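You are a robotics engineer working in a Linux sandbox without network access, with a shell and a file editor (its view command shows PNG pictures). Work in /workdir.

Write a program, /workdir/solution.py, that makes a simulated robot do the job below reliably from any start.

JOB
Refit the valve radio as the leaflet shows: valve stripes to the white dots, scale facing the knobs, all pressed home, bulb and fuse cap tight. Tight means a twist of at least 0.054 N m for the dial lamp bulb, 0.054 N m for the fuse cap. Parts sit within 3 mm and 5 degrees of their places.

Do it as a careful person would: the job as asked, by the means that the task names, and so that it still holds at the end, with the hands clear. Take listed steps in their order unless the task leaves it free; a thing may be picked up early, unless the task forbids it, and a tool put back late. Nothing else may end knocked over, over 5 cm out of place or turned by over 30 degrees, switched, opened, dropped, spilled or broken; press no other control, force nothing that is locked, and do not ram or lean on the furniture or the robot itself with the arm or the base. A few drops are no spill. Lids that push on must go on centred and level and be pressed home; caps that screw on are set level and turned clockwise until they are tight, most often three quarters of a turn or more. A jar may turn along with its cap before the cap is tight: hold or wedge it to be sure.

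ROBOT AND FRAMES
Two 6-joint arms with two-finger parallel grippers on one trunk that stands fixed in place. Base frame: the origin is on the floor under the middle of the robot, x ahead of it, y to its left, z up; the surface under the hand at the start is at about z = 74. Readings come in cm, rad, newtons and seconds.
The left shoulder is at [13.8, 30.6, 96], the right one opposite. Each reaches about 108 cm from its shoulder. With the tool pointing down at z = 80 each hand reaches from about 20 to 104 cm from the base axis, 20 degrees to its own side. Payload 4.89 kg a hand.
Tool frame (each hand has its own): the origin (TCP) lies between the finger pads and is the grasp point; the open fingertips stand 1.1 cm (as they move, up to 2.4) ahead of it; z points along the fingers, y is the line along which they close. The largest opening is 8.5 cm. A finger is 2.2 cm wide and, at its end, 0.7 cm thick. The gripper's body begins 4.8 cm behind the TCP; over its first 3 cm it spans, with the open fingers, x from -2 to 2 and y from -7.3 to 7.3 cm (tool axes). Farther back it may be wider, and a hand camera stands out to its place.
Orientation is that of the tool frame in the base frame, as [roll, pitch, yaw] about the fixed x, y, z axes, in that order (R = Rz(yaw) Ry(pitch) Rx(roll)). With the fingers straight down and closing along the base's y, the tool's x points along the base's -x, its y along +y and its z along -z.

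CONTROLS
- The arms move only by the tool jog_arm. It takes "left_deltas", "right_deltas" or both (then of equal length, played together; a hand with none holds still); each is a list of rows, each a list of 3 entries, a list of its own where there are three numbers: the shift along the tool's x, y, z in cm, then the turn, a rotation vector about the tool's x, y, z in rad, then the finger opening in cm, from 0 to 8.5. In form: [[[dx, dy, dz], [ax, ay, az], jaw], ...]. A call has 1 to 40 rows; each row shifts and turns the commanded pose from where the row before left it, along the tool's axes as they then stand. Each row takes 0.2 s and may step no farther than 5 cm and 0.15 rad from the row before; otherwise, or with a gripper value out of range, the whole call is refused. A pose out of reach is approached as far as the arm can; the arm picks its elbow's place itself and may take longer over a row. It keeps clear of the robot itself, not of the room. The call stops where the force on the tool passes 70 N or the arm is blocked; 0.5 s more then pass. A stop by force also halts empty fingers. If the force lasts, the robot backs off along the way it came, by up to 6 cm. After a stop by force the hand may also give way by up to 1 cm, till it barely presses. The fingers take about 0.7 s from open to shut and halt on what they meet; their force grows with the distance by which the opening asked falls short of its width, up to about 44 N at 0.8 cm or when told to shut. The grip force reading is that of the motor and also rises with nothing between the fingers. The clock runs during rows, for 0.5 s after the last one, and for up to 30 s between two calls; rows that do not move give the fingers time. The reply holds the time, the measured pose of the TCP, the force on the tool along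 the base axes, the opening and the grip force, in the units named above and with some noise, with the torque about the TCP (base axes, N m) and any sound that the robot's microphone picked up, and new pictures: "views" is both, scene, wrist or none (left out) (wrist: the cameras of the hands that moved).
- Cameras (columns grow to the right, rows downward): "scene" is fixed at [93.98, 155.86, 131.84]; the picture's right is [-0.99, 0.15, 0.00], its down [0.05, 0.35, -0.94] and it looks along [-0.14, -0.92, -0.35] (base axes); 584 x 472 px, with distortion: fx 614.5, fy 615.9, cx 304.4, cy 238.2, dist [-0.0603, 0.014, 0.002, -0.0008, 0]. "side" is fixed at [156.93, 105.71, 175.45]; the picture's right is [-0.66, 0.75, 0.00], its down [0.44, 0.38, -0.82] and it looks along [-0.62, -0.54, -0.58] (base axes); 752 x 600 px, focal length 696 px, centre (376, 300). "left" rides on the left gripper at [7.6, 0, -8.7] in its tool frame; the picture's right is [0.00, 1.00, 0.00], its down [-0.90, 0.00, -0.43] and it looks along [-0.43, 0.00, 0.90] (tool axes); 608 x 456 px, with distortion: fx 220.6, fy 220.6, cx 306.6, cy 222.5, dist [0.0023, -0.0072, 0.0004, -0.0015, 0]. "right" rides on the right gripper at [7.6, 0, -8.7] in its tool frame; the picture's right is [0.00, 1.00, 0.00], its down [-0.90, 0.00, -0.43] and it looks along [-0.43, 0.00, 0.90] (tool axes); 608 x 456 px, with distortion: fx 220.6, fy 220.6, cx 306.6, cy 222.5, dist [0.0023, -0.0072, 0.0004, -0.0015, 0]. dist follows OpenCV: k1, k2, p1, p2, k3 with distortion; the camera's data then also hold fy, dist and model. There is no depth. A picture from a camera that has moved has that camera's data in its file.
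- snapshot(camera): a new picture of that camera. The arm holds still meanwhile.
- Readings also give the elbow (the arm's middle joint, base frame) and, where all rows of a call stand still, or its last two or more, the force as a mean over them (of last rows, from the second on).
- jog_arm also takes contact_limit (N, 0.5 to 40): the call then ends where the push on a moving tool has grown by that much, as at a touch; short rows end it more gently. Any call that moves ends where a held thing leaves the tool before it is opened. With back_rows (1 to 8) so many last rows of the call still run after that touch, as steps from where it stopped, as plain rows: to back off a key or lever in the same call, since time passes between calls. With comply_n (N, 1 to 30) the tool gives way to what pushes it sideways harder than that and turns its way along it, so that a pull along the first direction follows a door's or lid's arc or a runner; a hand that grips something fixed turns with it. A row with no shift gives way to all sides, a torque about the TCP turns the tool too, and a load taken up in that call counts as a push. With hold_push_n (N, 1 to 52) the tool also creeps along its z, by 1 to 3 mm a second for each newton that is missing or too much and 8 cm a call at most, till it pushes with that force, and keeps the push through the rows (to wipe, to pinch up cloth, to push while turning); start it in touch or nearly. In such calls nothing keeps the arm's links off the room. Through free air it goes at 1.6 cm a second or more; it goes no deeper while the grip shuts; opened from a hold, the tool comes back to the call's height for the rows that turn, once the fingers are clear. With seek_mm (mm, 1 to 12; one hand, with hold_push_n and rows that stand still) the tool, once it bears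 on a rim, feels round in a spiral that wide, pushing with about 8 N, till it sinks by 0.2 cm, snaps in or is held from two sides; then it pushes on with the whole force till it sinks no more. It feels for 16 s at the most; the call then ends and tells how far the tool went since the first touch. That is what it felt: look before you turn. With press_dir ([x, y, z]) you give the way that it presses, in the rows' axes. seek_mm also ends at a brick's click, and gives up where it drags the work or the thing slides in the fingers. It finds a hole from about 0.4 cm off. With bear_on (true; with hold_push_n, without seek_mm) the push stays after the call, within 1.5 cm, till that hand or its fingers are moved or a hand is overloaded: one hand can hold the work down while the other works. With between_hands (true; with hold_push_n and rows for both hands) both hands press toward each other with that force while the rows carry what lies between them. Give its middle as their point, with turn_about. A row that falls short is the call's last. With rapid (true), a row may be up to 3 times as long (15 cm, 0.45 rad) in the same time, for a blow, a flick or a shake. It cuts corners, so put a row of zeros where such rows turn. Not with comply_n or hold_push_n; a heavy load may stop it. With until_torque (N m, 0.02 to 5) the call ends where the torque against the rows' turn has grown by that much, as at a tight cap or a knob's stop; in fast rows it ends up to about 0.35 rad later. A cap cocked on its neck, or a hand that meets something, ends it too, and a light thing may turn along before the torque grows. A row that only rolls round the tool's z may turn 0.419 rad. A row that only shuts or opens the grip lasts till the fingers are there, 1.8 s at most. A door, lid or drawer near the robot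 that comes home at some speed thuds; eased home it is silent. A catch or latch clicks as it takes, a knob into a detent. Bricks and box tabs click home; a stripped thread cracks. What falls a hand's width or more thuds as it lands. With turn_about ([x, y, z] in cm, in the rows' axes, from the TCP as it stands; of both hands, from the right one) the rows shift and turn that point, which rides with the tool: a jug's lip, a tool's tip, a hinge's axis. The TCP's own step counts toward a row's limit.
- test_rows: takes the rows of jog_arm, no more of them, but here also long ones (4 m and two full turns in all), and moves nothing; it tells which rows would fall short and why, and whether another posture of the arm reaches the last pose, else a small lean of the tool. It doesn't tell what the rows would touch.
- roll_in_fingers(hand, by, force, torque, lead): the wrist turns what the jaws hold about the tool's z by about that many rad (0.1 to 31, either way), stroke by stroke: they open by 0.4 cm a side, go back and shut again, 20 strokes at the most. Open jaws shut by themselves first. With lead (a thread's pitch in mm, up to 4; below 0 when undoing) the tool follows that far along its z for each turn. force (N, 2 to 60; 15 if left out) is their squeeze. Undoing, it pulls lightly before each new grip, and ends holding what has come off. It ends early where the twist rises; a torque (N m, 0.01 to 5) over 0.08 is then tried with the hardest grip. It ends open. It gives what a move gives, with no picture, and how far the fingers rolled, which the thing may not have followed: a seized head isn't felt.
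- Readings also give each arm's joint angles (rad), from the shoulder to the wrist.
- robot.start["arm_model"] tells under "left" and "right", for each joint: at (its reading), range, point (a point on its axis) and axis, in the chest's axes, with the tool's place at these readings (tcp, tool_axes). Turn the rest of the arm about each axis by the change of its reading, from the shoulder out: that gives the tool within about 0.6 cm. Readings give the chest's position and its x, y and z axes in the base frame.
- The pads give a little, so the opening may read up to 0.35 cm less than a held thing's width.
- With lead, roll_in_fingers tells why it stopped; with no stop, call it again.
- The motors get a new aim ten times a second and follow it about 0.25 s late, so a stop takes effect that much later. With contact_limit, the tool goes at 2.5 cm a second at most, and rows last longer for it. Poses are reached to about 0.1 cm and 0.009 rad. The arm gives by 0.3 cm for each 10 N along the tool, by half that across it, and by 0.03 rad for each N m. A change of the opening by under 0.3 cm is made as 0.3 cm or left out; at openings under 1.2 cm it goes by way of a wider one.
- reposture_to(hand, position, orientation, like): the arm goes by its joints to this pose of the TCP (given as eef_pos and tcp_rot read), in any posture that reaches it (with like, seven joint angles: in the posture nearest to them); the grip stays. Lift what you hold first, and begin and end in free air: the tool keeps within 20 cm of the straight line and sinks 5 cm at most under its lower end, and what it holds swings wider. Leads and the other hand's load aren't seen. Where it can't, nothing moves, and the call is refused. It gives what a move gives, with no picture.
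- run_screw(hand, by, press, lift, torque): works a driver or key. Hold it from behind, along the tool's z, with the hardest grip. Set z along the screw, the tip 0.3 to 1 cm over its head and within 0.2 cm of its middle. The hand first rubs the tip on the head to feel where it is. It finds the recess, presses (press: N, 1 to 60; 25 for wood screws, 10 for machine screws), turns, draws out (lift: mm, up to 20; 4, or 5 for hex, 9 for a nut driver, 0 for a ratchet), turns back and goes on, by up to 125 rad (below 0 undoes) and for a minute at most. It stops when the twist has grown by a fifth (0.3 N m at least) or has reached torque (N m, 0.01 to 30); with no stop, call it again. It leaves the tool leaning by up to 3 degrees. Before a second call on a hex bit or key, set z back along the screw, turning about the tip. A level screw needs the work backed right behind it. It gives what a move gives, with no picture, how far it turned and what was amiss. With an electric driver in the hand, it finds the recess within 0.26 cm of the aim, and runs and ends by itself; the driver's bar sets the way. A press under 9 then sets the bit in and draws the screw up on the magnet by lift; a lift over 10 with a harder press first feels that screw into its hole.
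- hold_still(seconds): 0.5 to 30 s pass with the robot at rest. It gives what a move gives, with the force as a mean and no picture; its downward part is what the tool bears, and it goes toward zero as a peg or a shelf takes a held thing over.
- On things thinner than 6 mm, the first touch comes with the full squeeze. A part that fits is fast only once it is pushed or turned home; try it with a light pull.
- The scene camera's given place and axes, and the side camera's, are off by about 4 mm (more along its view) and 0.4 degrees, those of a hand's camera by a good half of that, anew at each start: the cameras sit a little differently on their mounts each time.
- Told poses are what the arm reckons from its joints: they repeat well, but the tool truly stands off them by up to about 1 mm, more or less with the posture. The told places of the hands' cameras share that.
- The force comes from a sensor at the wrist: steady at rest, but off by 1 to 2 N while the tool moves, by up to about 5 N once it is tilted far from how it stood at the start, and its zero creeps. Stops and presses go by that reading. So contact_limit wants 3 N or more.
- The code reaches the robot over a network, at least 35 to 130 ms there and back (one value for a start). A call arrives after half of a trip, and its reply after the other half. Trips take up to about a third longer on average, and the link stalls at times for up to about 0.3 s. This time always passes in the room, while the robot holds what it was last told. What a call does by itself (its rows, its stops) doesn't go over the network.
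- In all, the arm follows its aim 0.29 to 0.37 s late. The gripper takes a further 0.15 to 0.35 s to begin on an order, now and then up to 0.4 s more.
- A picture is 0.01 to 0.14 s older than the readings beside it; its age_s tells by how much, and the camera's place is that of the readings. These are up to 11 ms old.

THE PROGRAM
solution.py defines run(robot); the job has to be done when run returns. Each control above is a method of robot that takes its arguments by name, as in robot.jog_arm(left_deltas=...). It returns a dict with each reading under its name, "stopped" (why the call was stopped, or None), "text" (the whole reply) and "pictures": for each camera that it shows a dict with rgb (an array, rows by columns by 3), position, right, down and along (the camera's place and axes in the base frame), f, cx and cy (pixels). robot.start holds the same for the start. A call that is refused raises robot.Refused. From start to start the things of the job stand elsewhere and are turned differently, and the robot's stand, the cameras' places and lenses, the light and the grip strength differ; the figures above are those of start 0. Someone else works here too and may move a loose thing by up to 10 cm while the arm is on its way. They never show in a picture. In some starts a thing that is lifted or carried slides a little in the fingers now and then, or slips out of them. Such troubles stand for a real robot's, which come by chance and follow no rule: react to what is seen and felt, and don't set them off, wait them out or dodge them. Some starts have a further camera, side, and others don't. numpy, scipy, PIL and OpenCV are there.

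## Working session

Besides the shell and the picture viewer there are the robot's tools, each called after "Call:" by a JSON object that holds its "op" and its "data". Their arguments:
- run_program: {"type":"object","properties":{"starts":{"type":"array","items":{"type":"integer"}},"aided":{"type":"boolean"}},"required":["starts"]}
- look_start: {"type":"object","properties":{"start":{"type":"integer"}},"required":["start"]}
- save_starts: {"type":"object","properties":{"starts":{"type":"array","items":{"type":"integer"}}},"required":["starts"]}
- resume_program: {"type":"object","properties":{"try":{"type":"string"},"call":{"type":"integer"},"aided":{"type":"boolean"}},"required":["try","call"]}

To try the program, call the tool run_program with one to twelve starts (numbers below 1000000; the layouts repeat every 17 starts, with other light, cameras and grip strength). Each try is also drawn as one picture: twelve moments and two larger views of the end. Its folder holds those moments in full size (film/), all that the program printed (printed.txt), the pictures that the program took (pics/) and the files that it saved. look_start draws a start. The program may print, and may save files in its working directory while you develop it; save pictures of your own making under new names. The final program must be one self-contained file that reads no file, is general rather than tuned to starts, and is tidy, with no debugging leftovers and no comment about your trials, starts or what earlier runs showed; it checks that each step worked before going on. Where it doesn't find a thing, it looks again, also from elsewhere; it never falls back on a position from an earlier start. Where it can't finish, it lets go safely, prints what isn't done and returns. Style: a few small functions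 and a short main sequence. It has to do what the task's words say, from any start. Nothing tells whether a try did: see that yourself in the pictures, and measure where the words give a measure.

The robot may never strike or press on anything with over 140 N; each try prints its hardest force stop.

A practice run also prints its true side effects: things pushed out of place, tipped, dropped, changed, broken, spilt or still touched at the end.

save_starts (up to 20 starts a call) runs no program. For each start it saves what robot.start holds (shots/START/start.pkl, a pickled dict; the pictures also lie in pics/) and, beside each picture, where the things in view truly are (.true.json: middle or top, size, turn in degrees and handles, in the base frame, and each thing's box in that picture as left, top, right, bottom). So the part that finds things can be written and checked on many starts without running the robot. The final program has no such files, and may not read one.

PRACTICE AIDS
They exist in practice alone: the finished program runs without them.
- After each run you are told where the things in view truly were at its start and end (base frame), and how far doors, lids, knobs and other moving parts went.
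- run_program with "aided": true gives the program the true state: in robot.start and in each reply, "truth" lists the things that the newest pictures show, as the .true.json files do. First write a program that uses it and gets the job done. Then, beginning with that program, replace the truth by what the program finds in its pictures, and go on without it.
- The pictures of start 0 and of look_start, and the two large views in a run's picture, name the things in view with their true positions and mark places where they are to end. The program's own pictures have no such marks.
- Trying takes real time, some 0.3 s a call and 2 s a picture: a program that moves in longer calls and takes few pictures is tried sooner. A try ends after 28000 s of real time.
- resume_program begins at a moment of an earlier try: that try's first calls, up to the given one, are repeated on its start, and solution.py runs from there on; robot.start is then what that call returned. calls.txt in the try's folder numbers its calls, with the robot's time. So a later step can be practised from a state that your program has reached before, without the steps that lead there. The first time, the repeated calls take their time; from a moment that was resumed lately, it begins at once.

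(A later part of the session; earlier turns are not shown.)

```bash
cd /workdir && cat src/45*.py src/50*.py src/55*.py
```

```text
# ---------------------------------------------------------------- finding parts

def lying(kind, x, y, z, yaw, roll=0.0):
    """The pose of a part that lies with its middle at (x, y, z) and its top toward yaw; at roll 0 its -y side is down."""
    dip = 0.03 if len(kind.bands) > 1 and kind.half[0] < 1.42 else 0.0
    return flat(x, y, z + 2 * dip, yaw) @ turn(Y * (np.pi / 2 + dip)) @ turn(Z * (np.pi / 2 + roll)) @ shift(z=-kind.height / 2)


def middle_of(kind, T):
    return apply(T, Z * kind.height / 2)


def is_upright(T):
    return bool(T[2, 2] > 0.9)


def lying_look(kind, z):
    width, length, look = 2 * min(kind.half), kind.height, []
    for materials, low, high in kind.bands:
        inside = area((low + high - length) / 2, 0, max(high - low - 0.7, 0.4), max(width - 0.9, 0.4))
        look.append((materials, z, inside, 1 / len(kind.bands)))
        if materials != METAL:
            look.append((materials, z, border((low + high - length) / 2, 0, high - low + 1.6, 2 * max(kind.half) + 1.4), -1 / len(kind.bands)))
    return look + [("brass gold wood", z, area(0.6 - length / 2, 0, 0.6, 1.4), 0.25 * bool(kind.pins))]


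def standing_look(kind, foot):
    rounds = [(materials, round(foot + kind.height - 0.4), radius) for materials, radius in kind.top]
    rounds += [(materials, round(foot + (low + high) / 2), min(kind.half) / 2) for materials, low, high in kind.bands[:1]]
    return ([(materials, z, disc(0, 0, radius), 1 / len(rounds)) for materials, z, radius in rounds]
            + [(materials, z, disc(0, 0, max(kind.half) + 1), -1 / len(rounds)) for materials, z, _ in rounds])


def likeness(views, kind, T):
    """How much the pictures show the part's materials where it would be: the mean, held down by its worst piece."""
    skins = [(materials, disc(0, 0, radius) + Z * (kind.height - 0.1), Z) for materials, radius in kind.top]
    for materials, low, high in kind.bands:
        normals = lathe([(0, 1)] * 4)
        skins.append((materials, normals * (*kind.half, 0) + Z * np.repeat(np.linspace(low + 0.4, high - 0.4, 4), 32)[:, None], normals))
    sums = np.zeros((len(skins), 2))
    for view in views:
        eye = apply(inverse(T), view.camera[:3, 3])
        for row, (materials, points, normals) in zip(sums, skins):
            pixels = view.project(apply(T, points))
            weights = (dot(unit(eye - points), normals) - 0.4).clip(0) * view.shows(pixels) / len(points)
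            row += weights @ odds_of(colour_odds(view.tones(pixels)), materials), weights.sum()
    seen = sums[sums[:, 1] > 0.01]
    odds = seen[:, 0] / seen[:, 1]
    return (odds.mean() + odds.min()) / 2 if len(odds) else float(not skins)


def best_views(views, point, count):
    """The views that show the point nearest and most from above."""
    showing = [view for view in views if view.shows(view.project(point + 2 * corners(*[(-1, 1)] * 3))).mean() > 0.6]
    return sorted(showing, key=lambda view: np.linalg.norm((view.camera[:3, 3] - point) * [1.4, 1.4, 1]))[:count]


def refit(views, kind, T, solids=()):
    """Refines the pose of a resting part, and rates it from 0 to 1."""
    middle = middle_of(kind, T)
    views = best_views(views, middle, 3)
    if not views:
        return T, 0.0
    centre = shift(*middle)
    place = lambda n, view=None: nudged(centre, n) @ inverse(centre) @ T
    n, share = fit_edges(views, kind.pieces, place, (1.0, 1.0, 0.3), (6, 3.5, 2, 2), solids)
    return place(n), share * likeness(views, kind, place(n))


def guesses(chart, kind, floor):
    """Rough poses of the part wherever the chart looks like it. floor(points) gives the level that a part rests on there."""
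    levels = floor(plane_points(np.eye(4), chart.xs, chart.ys))
    found = []
    for level in np.unique(levels[np.isfinite(levels)]):
        allowed = levels == level
        for half, roll in {kind.half[0]: np.pi / 2, kind.half[1]: 0.0}.items() if kind.bands else ():
            look = lying_look(kind, round(2 * (level + (1.4 if kind.square else 1) * half)) / 2)
            found += [(score, lying(kind, x, y, level + half, yaw, roll)) for score, x, y, yaw in chart.match(look, compass(24), 3, 2.5, allowed)]
        if kind.top or kind.bands:
            found += [(score - 0.1, shift(x, y, level)) for score, x, y, _ in chart.match(standing_look(kind, level), [0], 2, 2.5, allowed)]
    return [T for score, T in sorted(found, key=lambda item: -item[0])[:5] if score > 0.15]


def turned_round(kind, T):
    """The other poses that have nearly the same coloured body."""
    if is_upright(T):
        return [T @ turn(Z * a) for a in (0.4, 0.8, 1.2, 1.6, 2.0, 2.4, 2.8)[:7 if kind.symmetry == 2 else 3]] if kind.square and kind.pins else []
    if not kind.bands or len(kind.bands) > 1 and kind.bands[1][0] != METAL:
        return []
    centre = shift(*apply(T, Z * sum(kind.bands[0][1:]) / 2))
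    return [centre @ turn(Z * a) @ inverse(centre) @ T for a in compass(8 if kind.bands[0][2] < 5 else 2)[1:]]


def rated(views, kind, poses, solids=()):
    """(rating, refined pose) for the poses that look at all like the part, the best first."""
    found = []
    for T in poses:
        if likeness(best_views(views, middle_of(kind, T), 3), kind, T) > 0.15:
            fits = [refit(views, kind, other, solids) for other in [T] + turned_round(kind, T)]
            found.append(max(fits, key=lambda fit: fit[1])[::-1])
    return sorted(found, key=lambda item: -item[0])


def stripe_roll(views, T, solids=()):
    """The turn about a valve's axis that brings its -y side to the white stripe, or None if no view shows the stripe."""
    angles = compass(180)
    normals = np.stack([np.sin(angles), -np.cos(angles), 0 * angles], -1)
    points = 1.43 * normals + np.array([1.7, 2.0, 2.3, 2.6])[:, None, None] * Z
    best = (0.25, None)
    for view in views:
        pixels, rays = view.project(apply(T, points)), unit(apply(inverse(T), view.camera[:3, 3]) - points)
        facing = dot(rays, normals)
        seen = (facing > 0.2) & (facing < 0.93) & view.shows(pixels) & in_sight(view, apply(T, points).reshape(-1, 3), solids).reshape(facing.shape)
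        tones = view.tones(pixels)
        light = cv2.blur(tones[..., 0] - abs(tones[..., 1:]).sum(-1) / 2, (3, 1))
        ridge = (light - np.maximum(np.roll(light, 6, 1), np.roll(light, -6, 1))) * seen
        ridge = np.sort(ridge, 0)[:3].mean(0)
        best = max(best, (ridge.max(), angles[ridge.argmax()]), key=lambda item: item[0])
    return best[1]


def pin_roll(views, kind, T):
    """The turn about a round part's axis at which its pins meet the most edges, or None if they hardly show."""
    scores, rolls = [], compass(48)[:48 // kind.symmetry]
    for roll in rolls:
        score = 0.0
        for view in views:
            points, normals = outline(view, kind.pieces, T @ turn(Z * roll), 1.5)
            on_pins = (points[:, 2] < PIN - 0.1) & (np.hypot(*points[:, :2].T) < 1.1)
            pixels = view.project(apply(T @ turn(Z * roll), points[on_pins]))
            edges, weights = nearest_edges(view, pixels, normals[on_pins], 2)
            score += (weights * np.exp(-dot(edges - pixels, normals[on_pins]) ** 2) - 0.35).sum()
        scores.append(score)
    return rolls[np.argmax(scores)] if max(scores) > 4 else None


# ---------------------------------------------------------------- what the hand must keep clear of

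HOVER = 6.0


def block(T, x, y, z, rounding=0.0):
    """A box with these spans in the frame T, its upright edges rounded."""
    spans = np.array([x, y, z], float)
    return T @ shift(*spans.mean(1)), np.ptp(spans, axis=1) / 2, rounding


def post(T, x, y, radius, top):
    return block(T, (x - radius, x + radius), (y - radius, y + radius), (0, top), radius)


def slab(T, width, depth):
    """A flat thing that rests on the table and has its top's middle at T."""
    return block(T, (-width / 2, width / 2), (-depth / 2, depth / 2), (TABLE_Z - 2 - T[2, 3], 0))


def body(kind, T):
    x, y = np.maximum(kind.half, 1.42) if len(kind.bands) > 1 else kind.half
    return block(T, (-x, x), (-y, y), (0, kind.height), 0 if kind.square else x)


def deck_solids(deck):
    return ([slab(deck, 35, 22.5), block(deck, (-16.2, -10.1), (1.9, 8.5), (0, 5.1)), post(deck, *FUSE_HOLDER, 1.0, 2.0),
             post(deck, *LAMP_HOLDER, 0.7, 2.1)] + [post(deck, *shaft, 0.7, 1.4) for shaft in SHAFTS]
            + [post(deck, VALVE_X[name], VALVE_Y, 1.75, 1.0) for name in ("mixer", "amplifier")]
            + [block(deck, (x - 0.55, x + 0.55), (9.25, 10.75), (0, 4.4)) for x in (-6.8, 12.8)])


def distances(solids, points, reach=8.0):
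    """The signed distance from each point to the nearest solid; right only up to reach."""
    cloud = np.ascontiguousarray(points.reshape(-1, 3).T, np.float32)
    nearest = np.minimum(cloud[2] - TABLE_Z, reach)
    low, high = cloud.min(1, initial=1e3) - reach, cloud.max(1, initial=-1e3) + reach
    for T, half, rounding in solids:
        extent = abs(T[:3, :3]) @ half
        if (T[:3, 3] + extent > low).all() and (T[:3, 3] - extent < high).all():
            local = inverse(T).astype(np.float32)
            x, y, z = abs(local[:3, :3] @ cloud + local[:3, 3:]) - np.float32(half - (rounding, rounding, 0))[:, None]
            side = np.sqrt(x.clip(0) ** 2 + y.clip(0) ** 2) + np.maximum(x, y).clip(None, 0) - np.float32(rounding)
            nearest = np.minimum(nearest, np.sqrt(side.clip(0) ** 2 + z.clip(0) ** 2) + np.maximum(side, z).clip(None, 0))
    return nearest.reshape(points.shape[:-1])


def finger_balls(opening):
    """Rows of x, y, z and radius in the tool frame that cover the two fingers' ends."""
    y, tip = opening / 2, fingertip(opening)
    points = np.r_[corners((-1.1, 1.1), (y, y + 0.72), tip - np.array([0, 0.5, 1.1, 1.9, 2.8, 3.7])),
                   corners((0,), (y, y + 0.72), (tip,)), corners((-0.8, 0.8), (y + 1.38,), tip - np.array([0.6, 1.2, 2.0, 3.0]))]
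    return np.c_[np.r_[points, points * [1, -1, 1]], np.full(2 * len(points), 0.06)]


def hand_balls(opening):
    """The same for the rest of the gripper, with a margin."""
    y, tip = opening / 2, fingertip(opening)
    links = [(x, *place, 1.05) for x, start, end in ((1.05, (y + 0.75, tip - 4.5), (1.4, -8.4)), (0.5, (y + 2.55, tip - 5.1), (6.1, -7.4)))
             for place in np.linspace(start, end, 4)]
    half = np.array(links + [(0.5, 2.0, -7.6, 1.7), (0.5, 0, -7.6, 1.7), (0, 4.0, -9.5, 2.2)])
    return np.concatenate([half * (a, b, 1, 1) for a in (1, -1) for b in (1, -1)]
                          + [[(8.4, 0, -10.2, 2.8), (5, 0, -11.3, 2.3), (-3.6, 0, -10.2, 2.6), (0, 0, -11.8, 4.3), (0, 0, -15.5, 4.6),
                              (0, 0, -19.5, 5.2)]])


def gripper_balls(opening):
    return np.r_[finger_balls(opening), hand_balls(opening)]


def part_balls(kind, T):
    """Balls that cover a part at T."""
    radius = min(kind.half) * (1.4 if kind.square else 1.1) + 0.2
    along = lambda low, high: np.linspace(low, high, int((high - low) / 1.5) + 2)
    across = along(-kind.half[0], kind.half[0]) if kind.half[0] > radius else (0,)
    centres = corners(across, (0,), along(min(radius, kind.height / 2), max(kind.height - radius, kind.height / 2)))
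    return np.c_[apply(T, centres), np.full(len(centres), radius)]


def clearance(solids, tools, balls):
    """For a stack of tool poses, how far the balls stay from the solids."""
    centres = balls[:, :3] @ tools[:, :3, :3].transpose(0, 2, 1) + tools[:, None, :3, 3]
    return (distances(solids, centres) - balls[:, 3]).min(1)


def arm_clearance(solids, side, tools):
    """The same for wrist and forearm; below zero also where a pose is out of reach."""
    joints, reachable = backward(side, tools)
    elbow, end, first, second = forward(side, joints)[1]
    centres = np.stack([second, first, end] + [end + (elbow - end) * k for k in (0.25, 0.5)], 1)
    return np.where(reachable, distances(solids, centres).min(1) - 7.0, -1.0)


def way_out(tools):
    """The steepest way up along which the pads slide off what is between them."""
    return unit(Z - tools[..., :3, 1] * tools[..., 2, 1, None])


def backed_off(tools, distance):
    moved = tools.copy()
    moved[..., :3, 3] += way_out(tools) * distance
    return moved


def approach_clearance(solids, side, tools, balls):
    """The least clearance on the way down to each pose."""
    least = np.minimum(arm_clearance(solids, side, tools), arm_clearance(solids, side, backed_off(tools, HOVER)))
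    for distance in (0, 0.8, 2.0, 4.0, HOVER):
        open_ones = least > 0
        least[open_ones] = np.minimum(least[open_ones], clearance(solids, backed_off(tools[open_ones], distance), balls))
    return least


# ---------------------------------------------------------------- choosing grasps

@dataclass(eq=False)
class Part:
    name: str
    place: tuple  # on the deck
    home: float  # the height of its foot over the deck once it is in
    depth: float  # how far it goes down from where a miss would stop it
    free: float  # how far above home it is clear of its seat
    touch: float  # the force, in N, that tells of a miss
    pressed: bool = True  # whether it has to be pressed home
    T: np.ndarray = None  # its pose, while it is found and not in the hand
    rating: float = 0.0  # how well the pictures bore that pose out
    roll_known: bool = False
    fitted: bool = False

    @property
    def kind(self):
        return KINDS[self.name]

    @property
    def middle(self):
        return middle_of(self.kind, self.T)


@dataclass(eq=False)
class Grasp:
    hold: np.ndarray  # the tool's pose in the part's frame
    width: float
    slack: float  # room on each side while the fingers come and go
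    cost: float
    firm: bool  # good for pushing the part home
    goal: np.ndarray = None  # where the part is to go


def contact_length(kind, axis, hold):
    """How long a stretch of the part the pads bear on."""
    tip, (low, high) = fingertip(kind.widths[axis]), kind.grip
    across = np.arange(0.1 - min(kind.half[1 - axis], 1.5), min(kind.half[1 - axis], 1.5), 0.2) if kind.square else (-0.2, 0, 0.2)
    along = np.arange(low - 0.55, high, 0.1)
    x, _, ahead = apply(inverse(hold), corners(across, (0,), along)).T
    covered = ((abs(x) < 1.1) & (ahead < tip) & (ahead > tip - 3.7)).reshape(-1, len(along)).sum(0) >= 3
    on_base = len(kind.bands) > 1 and covered[along < low].any()
    return 0.0 if on_base else 0.1 * covered[along > low].sum()


@functools.lru_cache(None)
def holds(kind, axis):
    """Tool poses that close along y on the part's width along that axis, with their cost, firmness and family."""
    width, found = kind.widths[axis], []
    wanted = min(2.6, 0.8 * np.ptp(kind.grip))
    for tilt, camera in itertools.product((0, 15, 30, 40, 50, 60, 75, 90, 110, 130, 145), (0, 1)):
        places = itertools.product(np.linspace(*kind.grip, 7), (-1.3, -1.0, -0.6, -0.3, 0.0, 0.25, 0.45, 0.7, 1.1, 1.9))
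        for z, depth in places if tilt else [(z, 0) for z in np.arange(*kind.grip, 0.2)]:
            hold = shift(z=z) @ turn(Y * np.radians(tilt)) @ turn(X * np.pi) @ turn(Z * np.pi * camera) @ shift(z=depth - fingertip(width))
            length, lowest = contact_length(kind, axis, hold), apply(hold, finger_balls(width)[:, :3])[:, 2].min()
            cost = 3 * max(0, 1 - length / wanted) - 0.1 * length + 0.8 * min(tilt / 57, 1.6) ** 2 + 0.03 * lowest + 0.1 * abs(hold[0, 3])
            if length > 0.45:
                found.append((hold, cost, length > 0.55 * wanted and tilt <= 60, 1000 * tilt + 100 * camera + int(12 * lowest / kind.height + 20)))
    columns = [np.array(column) for column in zip(*found)]
    palm = hand_balls(width)
    free = clearance([body(kind, shift(z=100))], shift(z=100) @ columns[0], palm[abs(palm[:, 1]) < 1]) > 0
    return [column[free] for column in columns]


def rolls(part):
    """The turns about the part's axis at which the fingers may close on it, each with the axis of its thickness there."""
    if part.kind.square:
        return [(0, 1), (np.pi, 1)] + [(np.pi / 2, 0), (-np.pi / 2, 0)] * (part.kind.half[0] < 4)
    if is_upright(part.T):
        return [(roll, 1) for roll in compass(24)]
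    return [(np.arctan2(part.T[2, 1], part.T[2, 0]) + np.radians(lean), 1) for lean in (0, -10, 10, -20, 20)]


def strain(joints):
    """A cost for postures near the ends of the elbow's and the wrist's ranges."""
    bend, roll = joints[:, 2], abs(joints[:, 5])
    return 2 * (0.6 - bend).clip(0) + 8 * (bend - 2.48).clip(0) + 0.05 * roll ** 2 + 5 * (roll - 2.7).clip(0)


def grasps(solids, side, part):
    """The ways to take the part where it is."""
    found = []
    for roll, axis in rolls(part):
        stack, costs, firm, family = holds(part.kind, axis)
        stack, width = turn(Z * roll) @ stack, part.kind.widths[axis]
        tools = part.T @ stack
        joints, usable = backward(side, tools)
        costs = costs + strain(joints) / 2 + (tools[:, 2, 1] / 0.35) ** 2
        usable &= (tools[:, 2, 2] < -0.45) & (abs(tools[:, 2, 1]) < 0.4) & (joints[:, 2] < 2.6)
        usable[usable] = clearance(solids, tools[usable], finger_balls(width + 0.4)[::6]) > 0
        left, best = np.flatnonzero(usable), {}
        for slack, penalty in ((0.7, 0.0), (0.4, 0.3), (0.2, 1.2)):
            room = approach_clearance(solids, side, tools[left], gripper_balls(width + 2 * slack))
            for i, free in zip(left[room > 0], room[room > 0]):
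                cost = costs[i] + penalty + 4 * max(0, 0.2 - free)
                if family[i] not in best or cost < best[family[i]].cost:
                    best[family[i]] = Grasp(stack[i], width, slack, cost, firm[i])
            left = left[room < 0.1]
        found += best.values()
    return found


def pairings(solids, side, options, goals, goal_costs=0.0):
    """The grasps, each with a goal at which the hand has room to let go, the best first."""
    if not options or not len(goals):
        return
    tools = (np.array(goals)[None] @ np.array([grasp.hold for grasp in options])[:, None]).reshape(-1, 4, 4)
    joints, reachable = backward(side, tools)
    costs = (np.array([grasp.cost for grasp in options])[:, None] + goal_costs + np.zeros(len(goals))).ravel()
    costs = costs + strain(joints)
    order = [i for i in np.argsort(costs) if reachable[i] and tools[i, 2, 2] < -0.45]
    for first in range(0, min(len(order), 6000), 300):
        batch = np.array(order[first:first + 300])
        widths = np.array([options[i // len(goals)].width for i in batch])
        room = np.zeros(len(batch))
        for width in set(widths):
            room[widths == width] = approach_clearance(solids, side, tools[batch[widths == width]], gripper_balls(width + 0.8))
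        totals = costs[batch] + 2 * (0.5 - room).clip(0)
        for k in np.argsort(totals):
            if room[k] > 0:
                yield replace(options[batch[k] // len(goals)], goal=goals[batch[k] % len(goals)], cost=totals[k])
```

```bash
cd /workdir && cat src/60*.py src/65*.py
```

```text
# ---------------------------------------------------------------- what is known about the bench

def leaflet_parts():
    """The parts in the leaflet's order."""
    plugged = lambda name, place, free=1.65: Part(name, place, -1.25, 1.25, free, 10)
    return ([plugged("aerial", (-15.0, 9.5), 5.6), Part("scale", (3.0, 10.0), 0.0, 4.3, 4.8, 2.2)]
            + [plugged("coil can", PLATES[1]), plugged("coil can", PLATES[2]), plugged("capacitor", PLATES[0])]
            + [Part("bulb", LAMP_HOLDER, 2.0, 0.8, 0.8, 2.5, False)]
            + [plugged(name, (VALVE_X[name], VALVE_Y)) for name in ("detector", "output", "rectifier", "mixer", "amplifier")]
            + [Part("screening can", (VALVE_X[name], VALVE_Y), 0.05, 1.0, 6.6, 8) for name in ("mixer", "amplifier")]
            + [Part("fuse", FUSE_HOLDER, 0.2, 1.8, 2.3, 2.5, False), plugged("plug", (-7.5, -8.0))]
            + [Part("fuse cap", FUSE_HOLDER, 1.9, 1.5, 2.0, 2.5, False)] + [Part("knob", shaft, 0.3, 1.1, 1.6, 8) for shaft in SHAFTS])


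FIXTURES = {"deck": (DECK_LOOK, DECK_MARKS, DECK_Z, 35.0, 22.5), "rack": (RACK_LOOK, RACK_MARKS, RACK_Z, 18.0, 30.0),
            "tray": (TRAY_LOOK, TRAY_MARKS, TRAY_Z, 18.0, 30.0), "spare": (SPARE_LOOK, SPARE_MARKS, TRAY_Z, 15.0, 28.0),
            "leaflet": (LEAFLET_LOOK, LEAFLET_MARKS, TABLE_Z, 42.0, 0.1)}
SEARCH_ORDER = ("capacitor", "plug", "mixer", "detector", "coil can", "output", "amplifier", "rectifier", "knob", "screening can",
                "bulb", "fuse cap", "aerial", "scale", "fuse")


class Bench:
    """The poses of the fixtures (the spare tray belongs to another job), of the parts and of what the hand carries."""

    def __init__(self, hand):
        self.hand, self.parts, self.frames = hand, leaflet_parts(), {}
        self.bystanders, self.rim, self.scores = [], None, {}
        self.load, self.grasp = None, None

    def solids(self, *without):
        found = self.bystanders + [body(part.kind, part.T) for part in self.parts if part.T is not None and part not in without]
        for name, T in self.frames.items():
            if name == "leaflet":
                found.append(block(T @ LEAFLET_SHEET, (-21.5, 21.5), (0, 30.5), (-3, 0.5)))
            else:
                found += deck_solids(T) if name == "deck" else [slab(T, *FIXTURES[name][3:])]
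        return found

    def covers(self, name, points, margin=0.0):
        local = abs(apply(inverse(self.frames[name]), points))
        return (local[..., 0] < FIXTURES[name][3] / 2 + margin) & (local[..., 1] < FIXTURES[name][4] / 2 + margin)

    def floor(self, points):
        """The level on which a part would rest at each point; not a number where none can be."""
        levels = np.full(points.shape[:-1], TABLE_Z)
        for name in set(self.frames) - {"leaflet"}:
            levels[self.covers(name, points)] = np.nan if name == "spare" else FIXTURES[name][2]
        if "leaflet" in self.frames:
            local = apply(inverse(self.frames["leaflet"]), points)
            levels[(abs(local[..., 0]) < 21) & (local[..., 1] > 0) & (local[..., 1] < 30)] = np.nan
        return levels

    def on_table(self, point):
        """Whether the point lies among the things that the table was seen to bear."""
        return cv2.pointPolygonTest(self.rim, tuple(map(float, point[:2])), True) > -0.3

    def free_spots(self, part):
        """A few points, on the table and on the rack, with room to lay a part down."""
        grid = apply(self.frames["deck"], area(0, 0, 80, 80, 1.5))
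        grid = grid[[cv2.pointPolygonTest(self.rim, tuple(point), True) > 2 for point in grid[:, :2].tolist()]] * (1, 1, 0) + TABLE_Z * Z
        room = distances(self.solids(part), grid + 8 * Z, 20).clip(0, 8) / 4 + self.elbow_room(part, grid)
        room -= 0.3 * (np.linalg.norm((grid - shoulder(self.hand.side))[:, :2], axis=1) - 80).clip(0)
        spots = []
        for point in grid[np.argsort(-room)][:np.sum(room > 5)]:
            if len(spots) < 4 and all(np.linalg.norm(point - spot) > 7 for spot in spots):
                spots.append(point)
        return spots + [apply(self.frames["rack"], RACK_FLAT)]

    def elbow_room(self, part, points):
        return distances([(shift(z=50) @ T, half, rounding) for T, half, rounding in self.solids(part)], points + 51.5 * Z, 8)

    def stands(self, part):
        """The poses in which the trays hold such a part, and the one in which it stands on its seat."""
        rack, tray = self.frames["rack"], self.frames["tray"]
        places = {"knob": KNOB_PLACES, "screening can": CAN_PLACES, "fuse cap": [CAP_PLACE]}.get(part.name, [])
        holes = [AERIAL_HOLE] if part.name == "aerial" else RACK_HOLES + [PLUG_HOLE] * (part.name == "plug") if part.kind.pins else []
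        sunk = {"fuse": [shift(*FUSE_PLACE, -1.4)], "bulb": [shift(*BULB_HOLE, -0.9)],
                "scale": [flat(*SCALE_PLACE, 0, -np.pi / 2)]}.get(part.name, [])
        return [rack @ shift(*hole, -PIN) for hole in holes] + [tray @ T for T in sunk + [shift(*place, 0) for place in places]]

    def seats(self, part):
        return [self.frames["deck"] @ flat(*part.place, part.home, roll) for roll in compass(part.kind.symmetry or 24)]

    def has_room(self, part, T, squeeze=0.8):
        """Whether the part could be at T without lying in the other things, its support aside."""
        radius = min(part.kind.half)
        axis = apply(T, np.outer(np.linspace(min(PIN + radius, part.kind.height / 2), part.kind.height - radius, 5), Z))
        return distances(self.solids(part), axis + Z * (1.5 * is_upright(T) + max(0, 0.2 - squeeze))).min() > radius - squeeze

    def balance(self, views):
        """Takes the white balance from the table round the fixtures, where it is a little shaded."""
        points = np.concatenate([apply(self.frames[name], border(0, 0, *np.add(FIXTURES[name][3:], margin)))
                                 for name in ("deck", "rack", "tray") for margin in (6, 9)]) * (1, 1, 0) + TABLE_Z * Z
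        self.hand.grey = 1.1 * bench_grey(views, points[self.floor(points) == TABLE_Z])

    def find_fixtures(self, chart, names):
        """Tells whether all of them are known afterwards."""
        points = plane_points(np.eye(4), chart.xs, chart.ys)
        for name in names:
            look, marks, z = FIXTURES[name][:3]
            allowed = ~np.any([self.covers(other, points, 5) for other in set(self.frames) - {name}] + [points[..., 2] > 0], 0)
            if name == "spare":
                allowed &= self.covers("rack", points, 20)
            score, x, y, yaw = chart.match(look, compass(90), allowed=allowed)[0]
            T, share = fit_flat(chart.views, marks, flat(x, y, z, yaw))
            self.scores[name] = score, share
            if score > (0.35 if name in ("leaflet", "spare") else 0.55):
                self.frames[name] = T
        return set(names) <= set(self.frames)

    def find_bystanders(self, chart):
        """Whatever stands on the spare tray."""
        if "spare" in self.frames:
            points = plane_points(np.eye(4), chart.xs, chart.ys)
            taken = (chart.odds(TRAY_Z + 1, "wood") < 0.4) & self.covers("spare", points, -2.0)
            for contour in cv2.findContours(taken.astype(np.uint8), cv2.RETR_EXTERNAL, cv2.CHAIN_APPROX_NONE)[0]:
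                middle, size, angle = cv2.minAreaRect(points[contour[:, 0, 1], contour[:, 0, 0], :2].astype(np.float32))
                x, y = np.array(size) / 2 + 0.3
                if len(contour) > 8:
                    self.bystanders.append(block(flat(*middle, TRAY_Z, np.radians(angle)), (-x, x), (-y, y), (0, 6), 0.7 * min(x, y)))

    def track(self, view):
        """Brings the near fixtures' poses in line with a new picture."""
        solids = self.solids()
        if self.load:
            solids.append(body(self.load.kind, view.tool @ inverse(self.grasp.hold)))
        for name in set(self.frames) - {"leaflet"}:
            if self.covers(name, view.tool[:3, 3], 7):
                T, share = fit_flat([view], FIXTURES[name][1], self.frames[name], (5, 3, 2, 2), solids, (0.1, 0.1, 0.004))
                if share > 0.5:
                    for part in self.parts:
                        if part.fitted and name == "deck":
                            part.T = T @ inverse(self.frames[name]) @ part.T
                    self.frames[name] = T

    def find_part(self, part, chart, least=0.2):
        """Looks for the part where it is expected, and else all over the chart; tells whether it is there."""
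        near = lambda T: chart.xs[0] < T[0, 3] < chart.xs[-1] and chart.ys[0] < T[1, 3] < chart.ys[-1]
        best = self.best_pose(part, chart, [T for T in self.stands(part) + [part.T] if T is not None and near(T)], (least, None))
        if best[0] < (0.6 if part.kind.bands else least + 0.01):
            best = self.best_pose(part, chart, guesses(chart, part.kind, self.floor), best)
        if best[1] is None or part.T is None or gap(part.T, best[1])[0] > 0.5 or gap(part.T, best[1])[1] > 0.3:
            part.roll_known = False
        part.rating, part.T = best
        return part.T is not None

    def best_pose(self, part, chart, poses, best):
        """The best (rating, refined pose) among these and the one given. Poses that parts seldom take count less."""
        for rating, T in rated(chart.views, part.kind, [T for T in poses if self.has_room(part, T, 1.2)], self.solids(part)):
            on_stand = any(gap(T, stand)[0] < 0.7 for stand in self.stands(part))
            rating *= 1.0 if on_stand else 0.9 if not is_upright(T) and self.floor(middle_of(part.kind, T)) == TABLE_Z else 0.65
            if rating > best[0] and self.has_room(part, T):
                best = (rating, T)
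        return best


# ---------------------------------------------------------------- getting about and looking

def swing(side, A, B, step=4.5):
    """Poses from A (left out) to B with all joints turning evenly."""
    start, end = backward(side, np.array([A, B]))[0]
    along = lambda count: list(forward(side, np.linspace(start, end, count + 1))[0])
    rough = along(12)
    distance, angle = np.max([gap(P, Q) for P, Q in zip(rough, rough[1:])], 0)
    return along(int(12.5 * max(distance / step, angle * 32 / step)) + 1)[1:-1] + [B]


def raised(side, T, height):
    """T lifted to at least this height, and drawn toward the shoulder as far as the arm's reach demands."""
    inward = unit((shoulder(side) - T[:3, 3]) * (1, 1, 0))
    poses = np.array([shift(*max(0, height - T[2, 3]) * (Z + slope * inward)) @ T for slope in (0, 0.15, 0.3, 0.5, 0.8, 1.2, 2.0)])
    return poses[backward(side, poses)[1].argmax()]


def travel(bench, goal):
    """Moves the hand to the goal by the lowest way that keeps it and its load clear."""
    hand, solids = bench.hand, bench.solids()
    balls = gripper_balls(hand.opening if bench.load else max(hand.jaw, hand.opening))
    if bench.load:
        balls = np.r_[balls, part_balls(bench.load.kind, inverse(bench.grasp.hold))]
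    for height in (0, 86, 90, 94, 98, 103, 110, 118):
        A, B = raised(hand.side, hand.tool, height), raised(hand.side, goal, height)
        legs = lambda step: [between(hand.tool, A, step), swing(hand.side, A, B, step), between(B, goal, step)]
        path = np.array([hand.tool] + sum(legs(1.5), []))
        room = np.minimum(clearance(solids, path, balls), 2 * arm_clearance(solids, hand.side, path) + 1)
        run = 0.2 * np.r_[0, np.cumsum(np.linalg.norm(np.diff(path[:, :2, 3], axis=0), axis=1))]
        if (room >= np.minimum(1.2, np.minimum(room[0] + run, room[-1] + run[-1] - run) - 0.15)).all():
            if not hand.play([T for leg in legs(4.5) for T in leg + leg[-1:] * (len(leg) > 1)]):
                raise Trouble(f"the arm was stopped on its way ({hand.stopped})")
            return
    raise Trouble("there is no clear way for the arm")


def look_at(bench, point, offset):
    """Takes a picture of the point from about point + offset."""
    hand, eye = bench.hand, point + offset
    outward = unit((eye - shoulder(hand.side)) * (1, 1, 0))
    choices = list(itertools.product((0, 2, 4, 7, 11, 16, 22), (0, 4, 9), np.radians((0, 20, 35, 50)), compass(12)))
    tools = np.array([shift(*eye - back * outward + up * Z) @ turn(np.cross(outward, Z) * tilt) @ turn(Z * yaw) @ turn(X * np.pi)
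                      for back, up, tilt, yaw in choices]) @ shift(*-CAMERA[:3, 3])
    x, y, z = (inverse(tools @ CAMERA) @ np.r_[point, 1])[:, :3].T
    joints = backward(hand.side, np.r_[tools, [hand.tool]])[0]
    costs = (np.array([back + 0.7 * up for back, up, _, _ in choices]) + 5 * np.hypot(x / z, y / z + 0.25)
             + 1.2 * abs(joints[:-1] - joints[-1]).max(1))
    usable = (abs(x) < 0.6 * z) & (y > -0.6 * z) & (y < 0.05 * z) & (arm_clearance(bench.solids(), hand.side, tools) > 0.5)
    usable[usable] = clearance(bench.solids(), tools[usable], gripper_balls(8.5)) > 1.5
    if not usable.any():
        raise Trouble("the camera can't get there")
    hand.jaw = 8.5
    travel(bench, tools[np.flatnonzero(usable)[costs[usable].argmin()]])
    return hand.look()


def look_down(hand, x, y, facing=X):
    """Takes a picture from so high up that nothing on the bench is in the way."""
    goal = aimed((x, y, 116), -Z, -facing)
    hand.line(shift(z=max(0, 116 - hand.tool[2, 3])) @ hand.tool)
    hand.play(swing(hand.side, hand.tool, goal) + [goal])
    return hand.look()


def overview(hands):
    """Finds the fixtures, and gives the bench with the arm that is nearer to the rack. The other arm is put aside."""
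    bench, views = Bench(hands[0]), []
    for spots in (((48, 32), (78, 36)), ((60, 60), (70, 15))):
        views += [look_down(hand, x, y * hand.side) for hand in sorted(hands, key=lambda hand: abs(hand.tool[1, 3])) for x, y in spots]
        if bench.find_fixtures(Chart(views, (70, 0), 85, 0.5), ("deck", "rack", "tray")):
            break
    else:
        raise Trouble("the radio and its trays are not all in sight")
    bench.hand, idle = sorted(hands, key=lambda hand: np.linalg.norm(bench.frames["rack"][:3, 3] - shoulder(hand.side)))
    idle.play(swing(idle.side, idle.tool, aimed((28, 48 * idle.side, 115), -Z, -X)))
    views, middle = [view for view in views if view.hand is bench.hand], bench.frames["deck"][:3, 3]
    for angles in ((0.9, -0.9), (1.8, -1.8)):
        views += [look_down(bench.hand, *middle[:2], heading(angle)) for angle in angles]
        bench.balance(views)
        if bench.find_fixtures(Chart(views, middle, 60, 0.5), ("leaflet",)):
            return bench
    raise Trouble("the leaflet is not in sight")


def calibrate(bench):
    """Finds how the camera sits on the hand, from three differently turned looks at the deck."""
    hand, deck, views = bench.hand, bench.frames["deck"], []
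    inward = unit((shoulder(hand.side) - deck[:3, 3]) * (1, 1, 0))
    for yaw in (-1.7, 0, 1.7):
        tools = np.array([aimed(deck[:3, 3] + inward * back + Z * (13 + back), -Z, apply(turn(Z * yaw), inward)) for back in range(0, 20, 2)])
        room = np.minimum(clearance(bench.solids(), tools, gripper_balls(8.5)) - 1.5, arm_clearance(bench.solids(), hand.side, tools))
        travel(bench, tools[np.argmax(room > 0.9)])
        views.append(hand.look())
    mount = lambda n: shift(*n[3:6]) @ turn(n[6:9])
    place = lambda n, view: view.told @ inverse(mount(n)) @ inverse(view.told) @ nudged(deck, n)
    n, share = fit_edges(views, DECK_MARKS, place, (1, 1, 0.3, 0.3, 0.3, 0.3, 0.005, 0.005, 0.005), (14, 10, 7, 4, 2.5, 2, 2))
    if share < 0.7:
        raise Trouble("the deck does not show clearly enough to measure the camera by it")
    hand.mount, bench.frames["deck"] = mount(n), nudged(deck, n)


def survey(bench, height=36.0):
    """Looks all round the fixtures and finds the parts that are missing."""
    spots = (("tray", 0, 0), ("deck", 12, 14), ("deck", 12, -14), ("deck", -12, 0), ("rack", 12, -13), ("rack", -9, -10),
             ("rack", -9, 14), ("rack", 10, 17))
    views = [look_at(bench, apply(bench.frames[name], (x, y, 0)), Z * (height - 3)) for name, x, y in spots]
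    bench.balance(views)
    chart = Chart(views, bench.frames["deck"][:3, 3], 60, 1 / 3)
    if bench.rim is None:
        bench.find_fixtures(chart, ("rack", "tray", "spare"))
        bench.find_bystanders(chart)
    for part in sorted(bench.parts, key=lambda part: SEARCH_ORDER.index(part.name)):
        if part.T is None and part is not bench.load:
            bench.find_part(part, chart)
    feet = [apply(T, patch(0, 0, *FIXTURES[name][3:])) for name, T in bench.frames.items()]
    bench.rim = cv2.convexHull(np.float32(np.vstack(feet + [part.middle for part in bench.parts if part.T is not None])[:, :2]))


def search(bench, part, last_seen):
    """Finds a part that is not where it was: near that place first, then all over the bench."""
    part.T = None
    if last_seen is not None:
        middle = np.r_[last_seen[:2], TRAY_Z]
        views = [look_at(bench, middle + offset, Z * 26) for offset in (6 * Y, -6 * Y)]
        if bench.find_part(part, Chart(views, middle, 22, 1 / 3), 0.3):
            return
    for height in (36.0, 28.0):
        survey(bench, height)
        if part.T is not None:
            return
    raise Trouble("it is nowhere to be seen")


def note_roll(bench, part, views):
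    """Reads the roll of a round pinned part from its stripe or its pins."""
    kind = part.kind
    if kind.square or not kind.symmetry:
        part.roll_known = True
    elif is_upright(part.T) == (kind.symmetry == 1):
        roll = stripe_roll(views, part.T, bench.solids(part)) if kind.symmetry == 1 else pin_roll(views, kind, part.T)
        if roll is not None:
            part.T, part.roll_known = part.T @ turn(Z * roll), True


def inspect(bench, part):
    """Finds the part's pose, and those of its neighbours, from close by; gives the pictures."""
    for _ in range(3):
        if part.T is None:
            search(bench, part, None)
        middle = part.middle
        side = unit((shoulder(bench.hand.side) - middle) * (1, 1, 0))
        if is_upright(part.T) and len(part.kind.bands) > 1 and part.roll_known:
            side = -part.T[:3, 1]
        views = [look_at(bench, middle, Z * 15 + 11 * side if is_upright(part.T) else Z * 18)]
        bench.track(views[0])
        if not bench.find_part(part, Chart(views, middle, 13, 0.25), 0.3):
            search(bench, part, middle)
        elif np.linalg.norm(part.middle - middle) < 2.5:
            break
    else:
        raise Trouble("it does not show clearly")
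    note_roll(bench, part, views)
    for angle in (1.7, -1.7, np.pi) * (is_upright(part.T) and len(part.kind.bands) > 1):
        if not part.roll_known:
            views.append(look_at(bench, part.middle, Z * 15 + 11 * apply(turn(Z * angle), side)))
            part.T = refit(views, part.kind, part.T, bench.solids(part))[0]
            note_roll(bench, part, views)
    for other in bench.parts:
        if other.T is not None and other is not part and not other.fitted and np.linalg.norm(other.middle - part.middle) < 11:
            T, rating = refit(views, other.kind, other.T, bench.solids(other))
            other.T = T if rating > 0.4 else other.T
    return views
```

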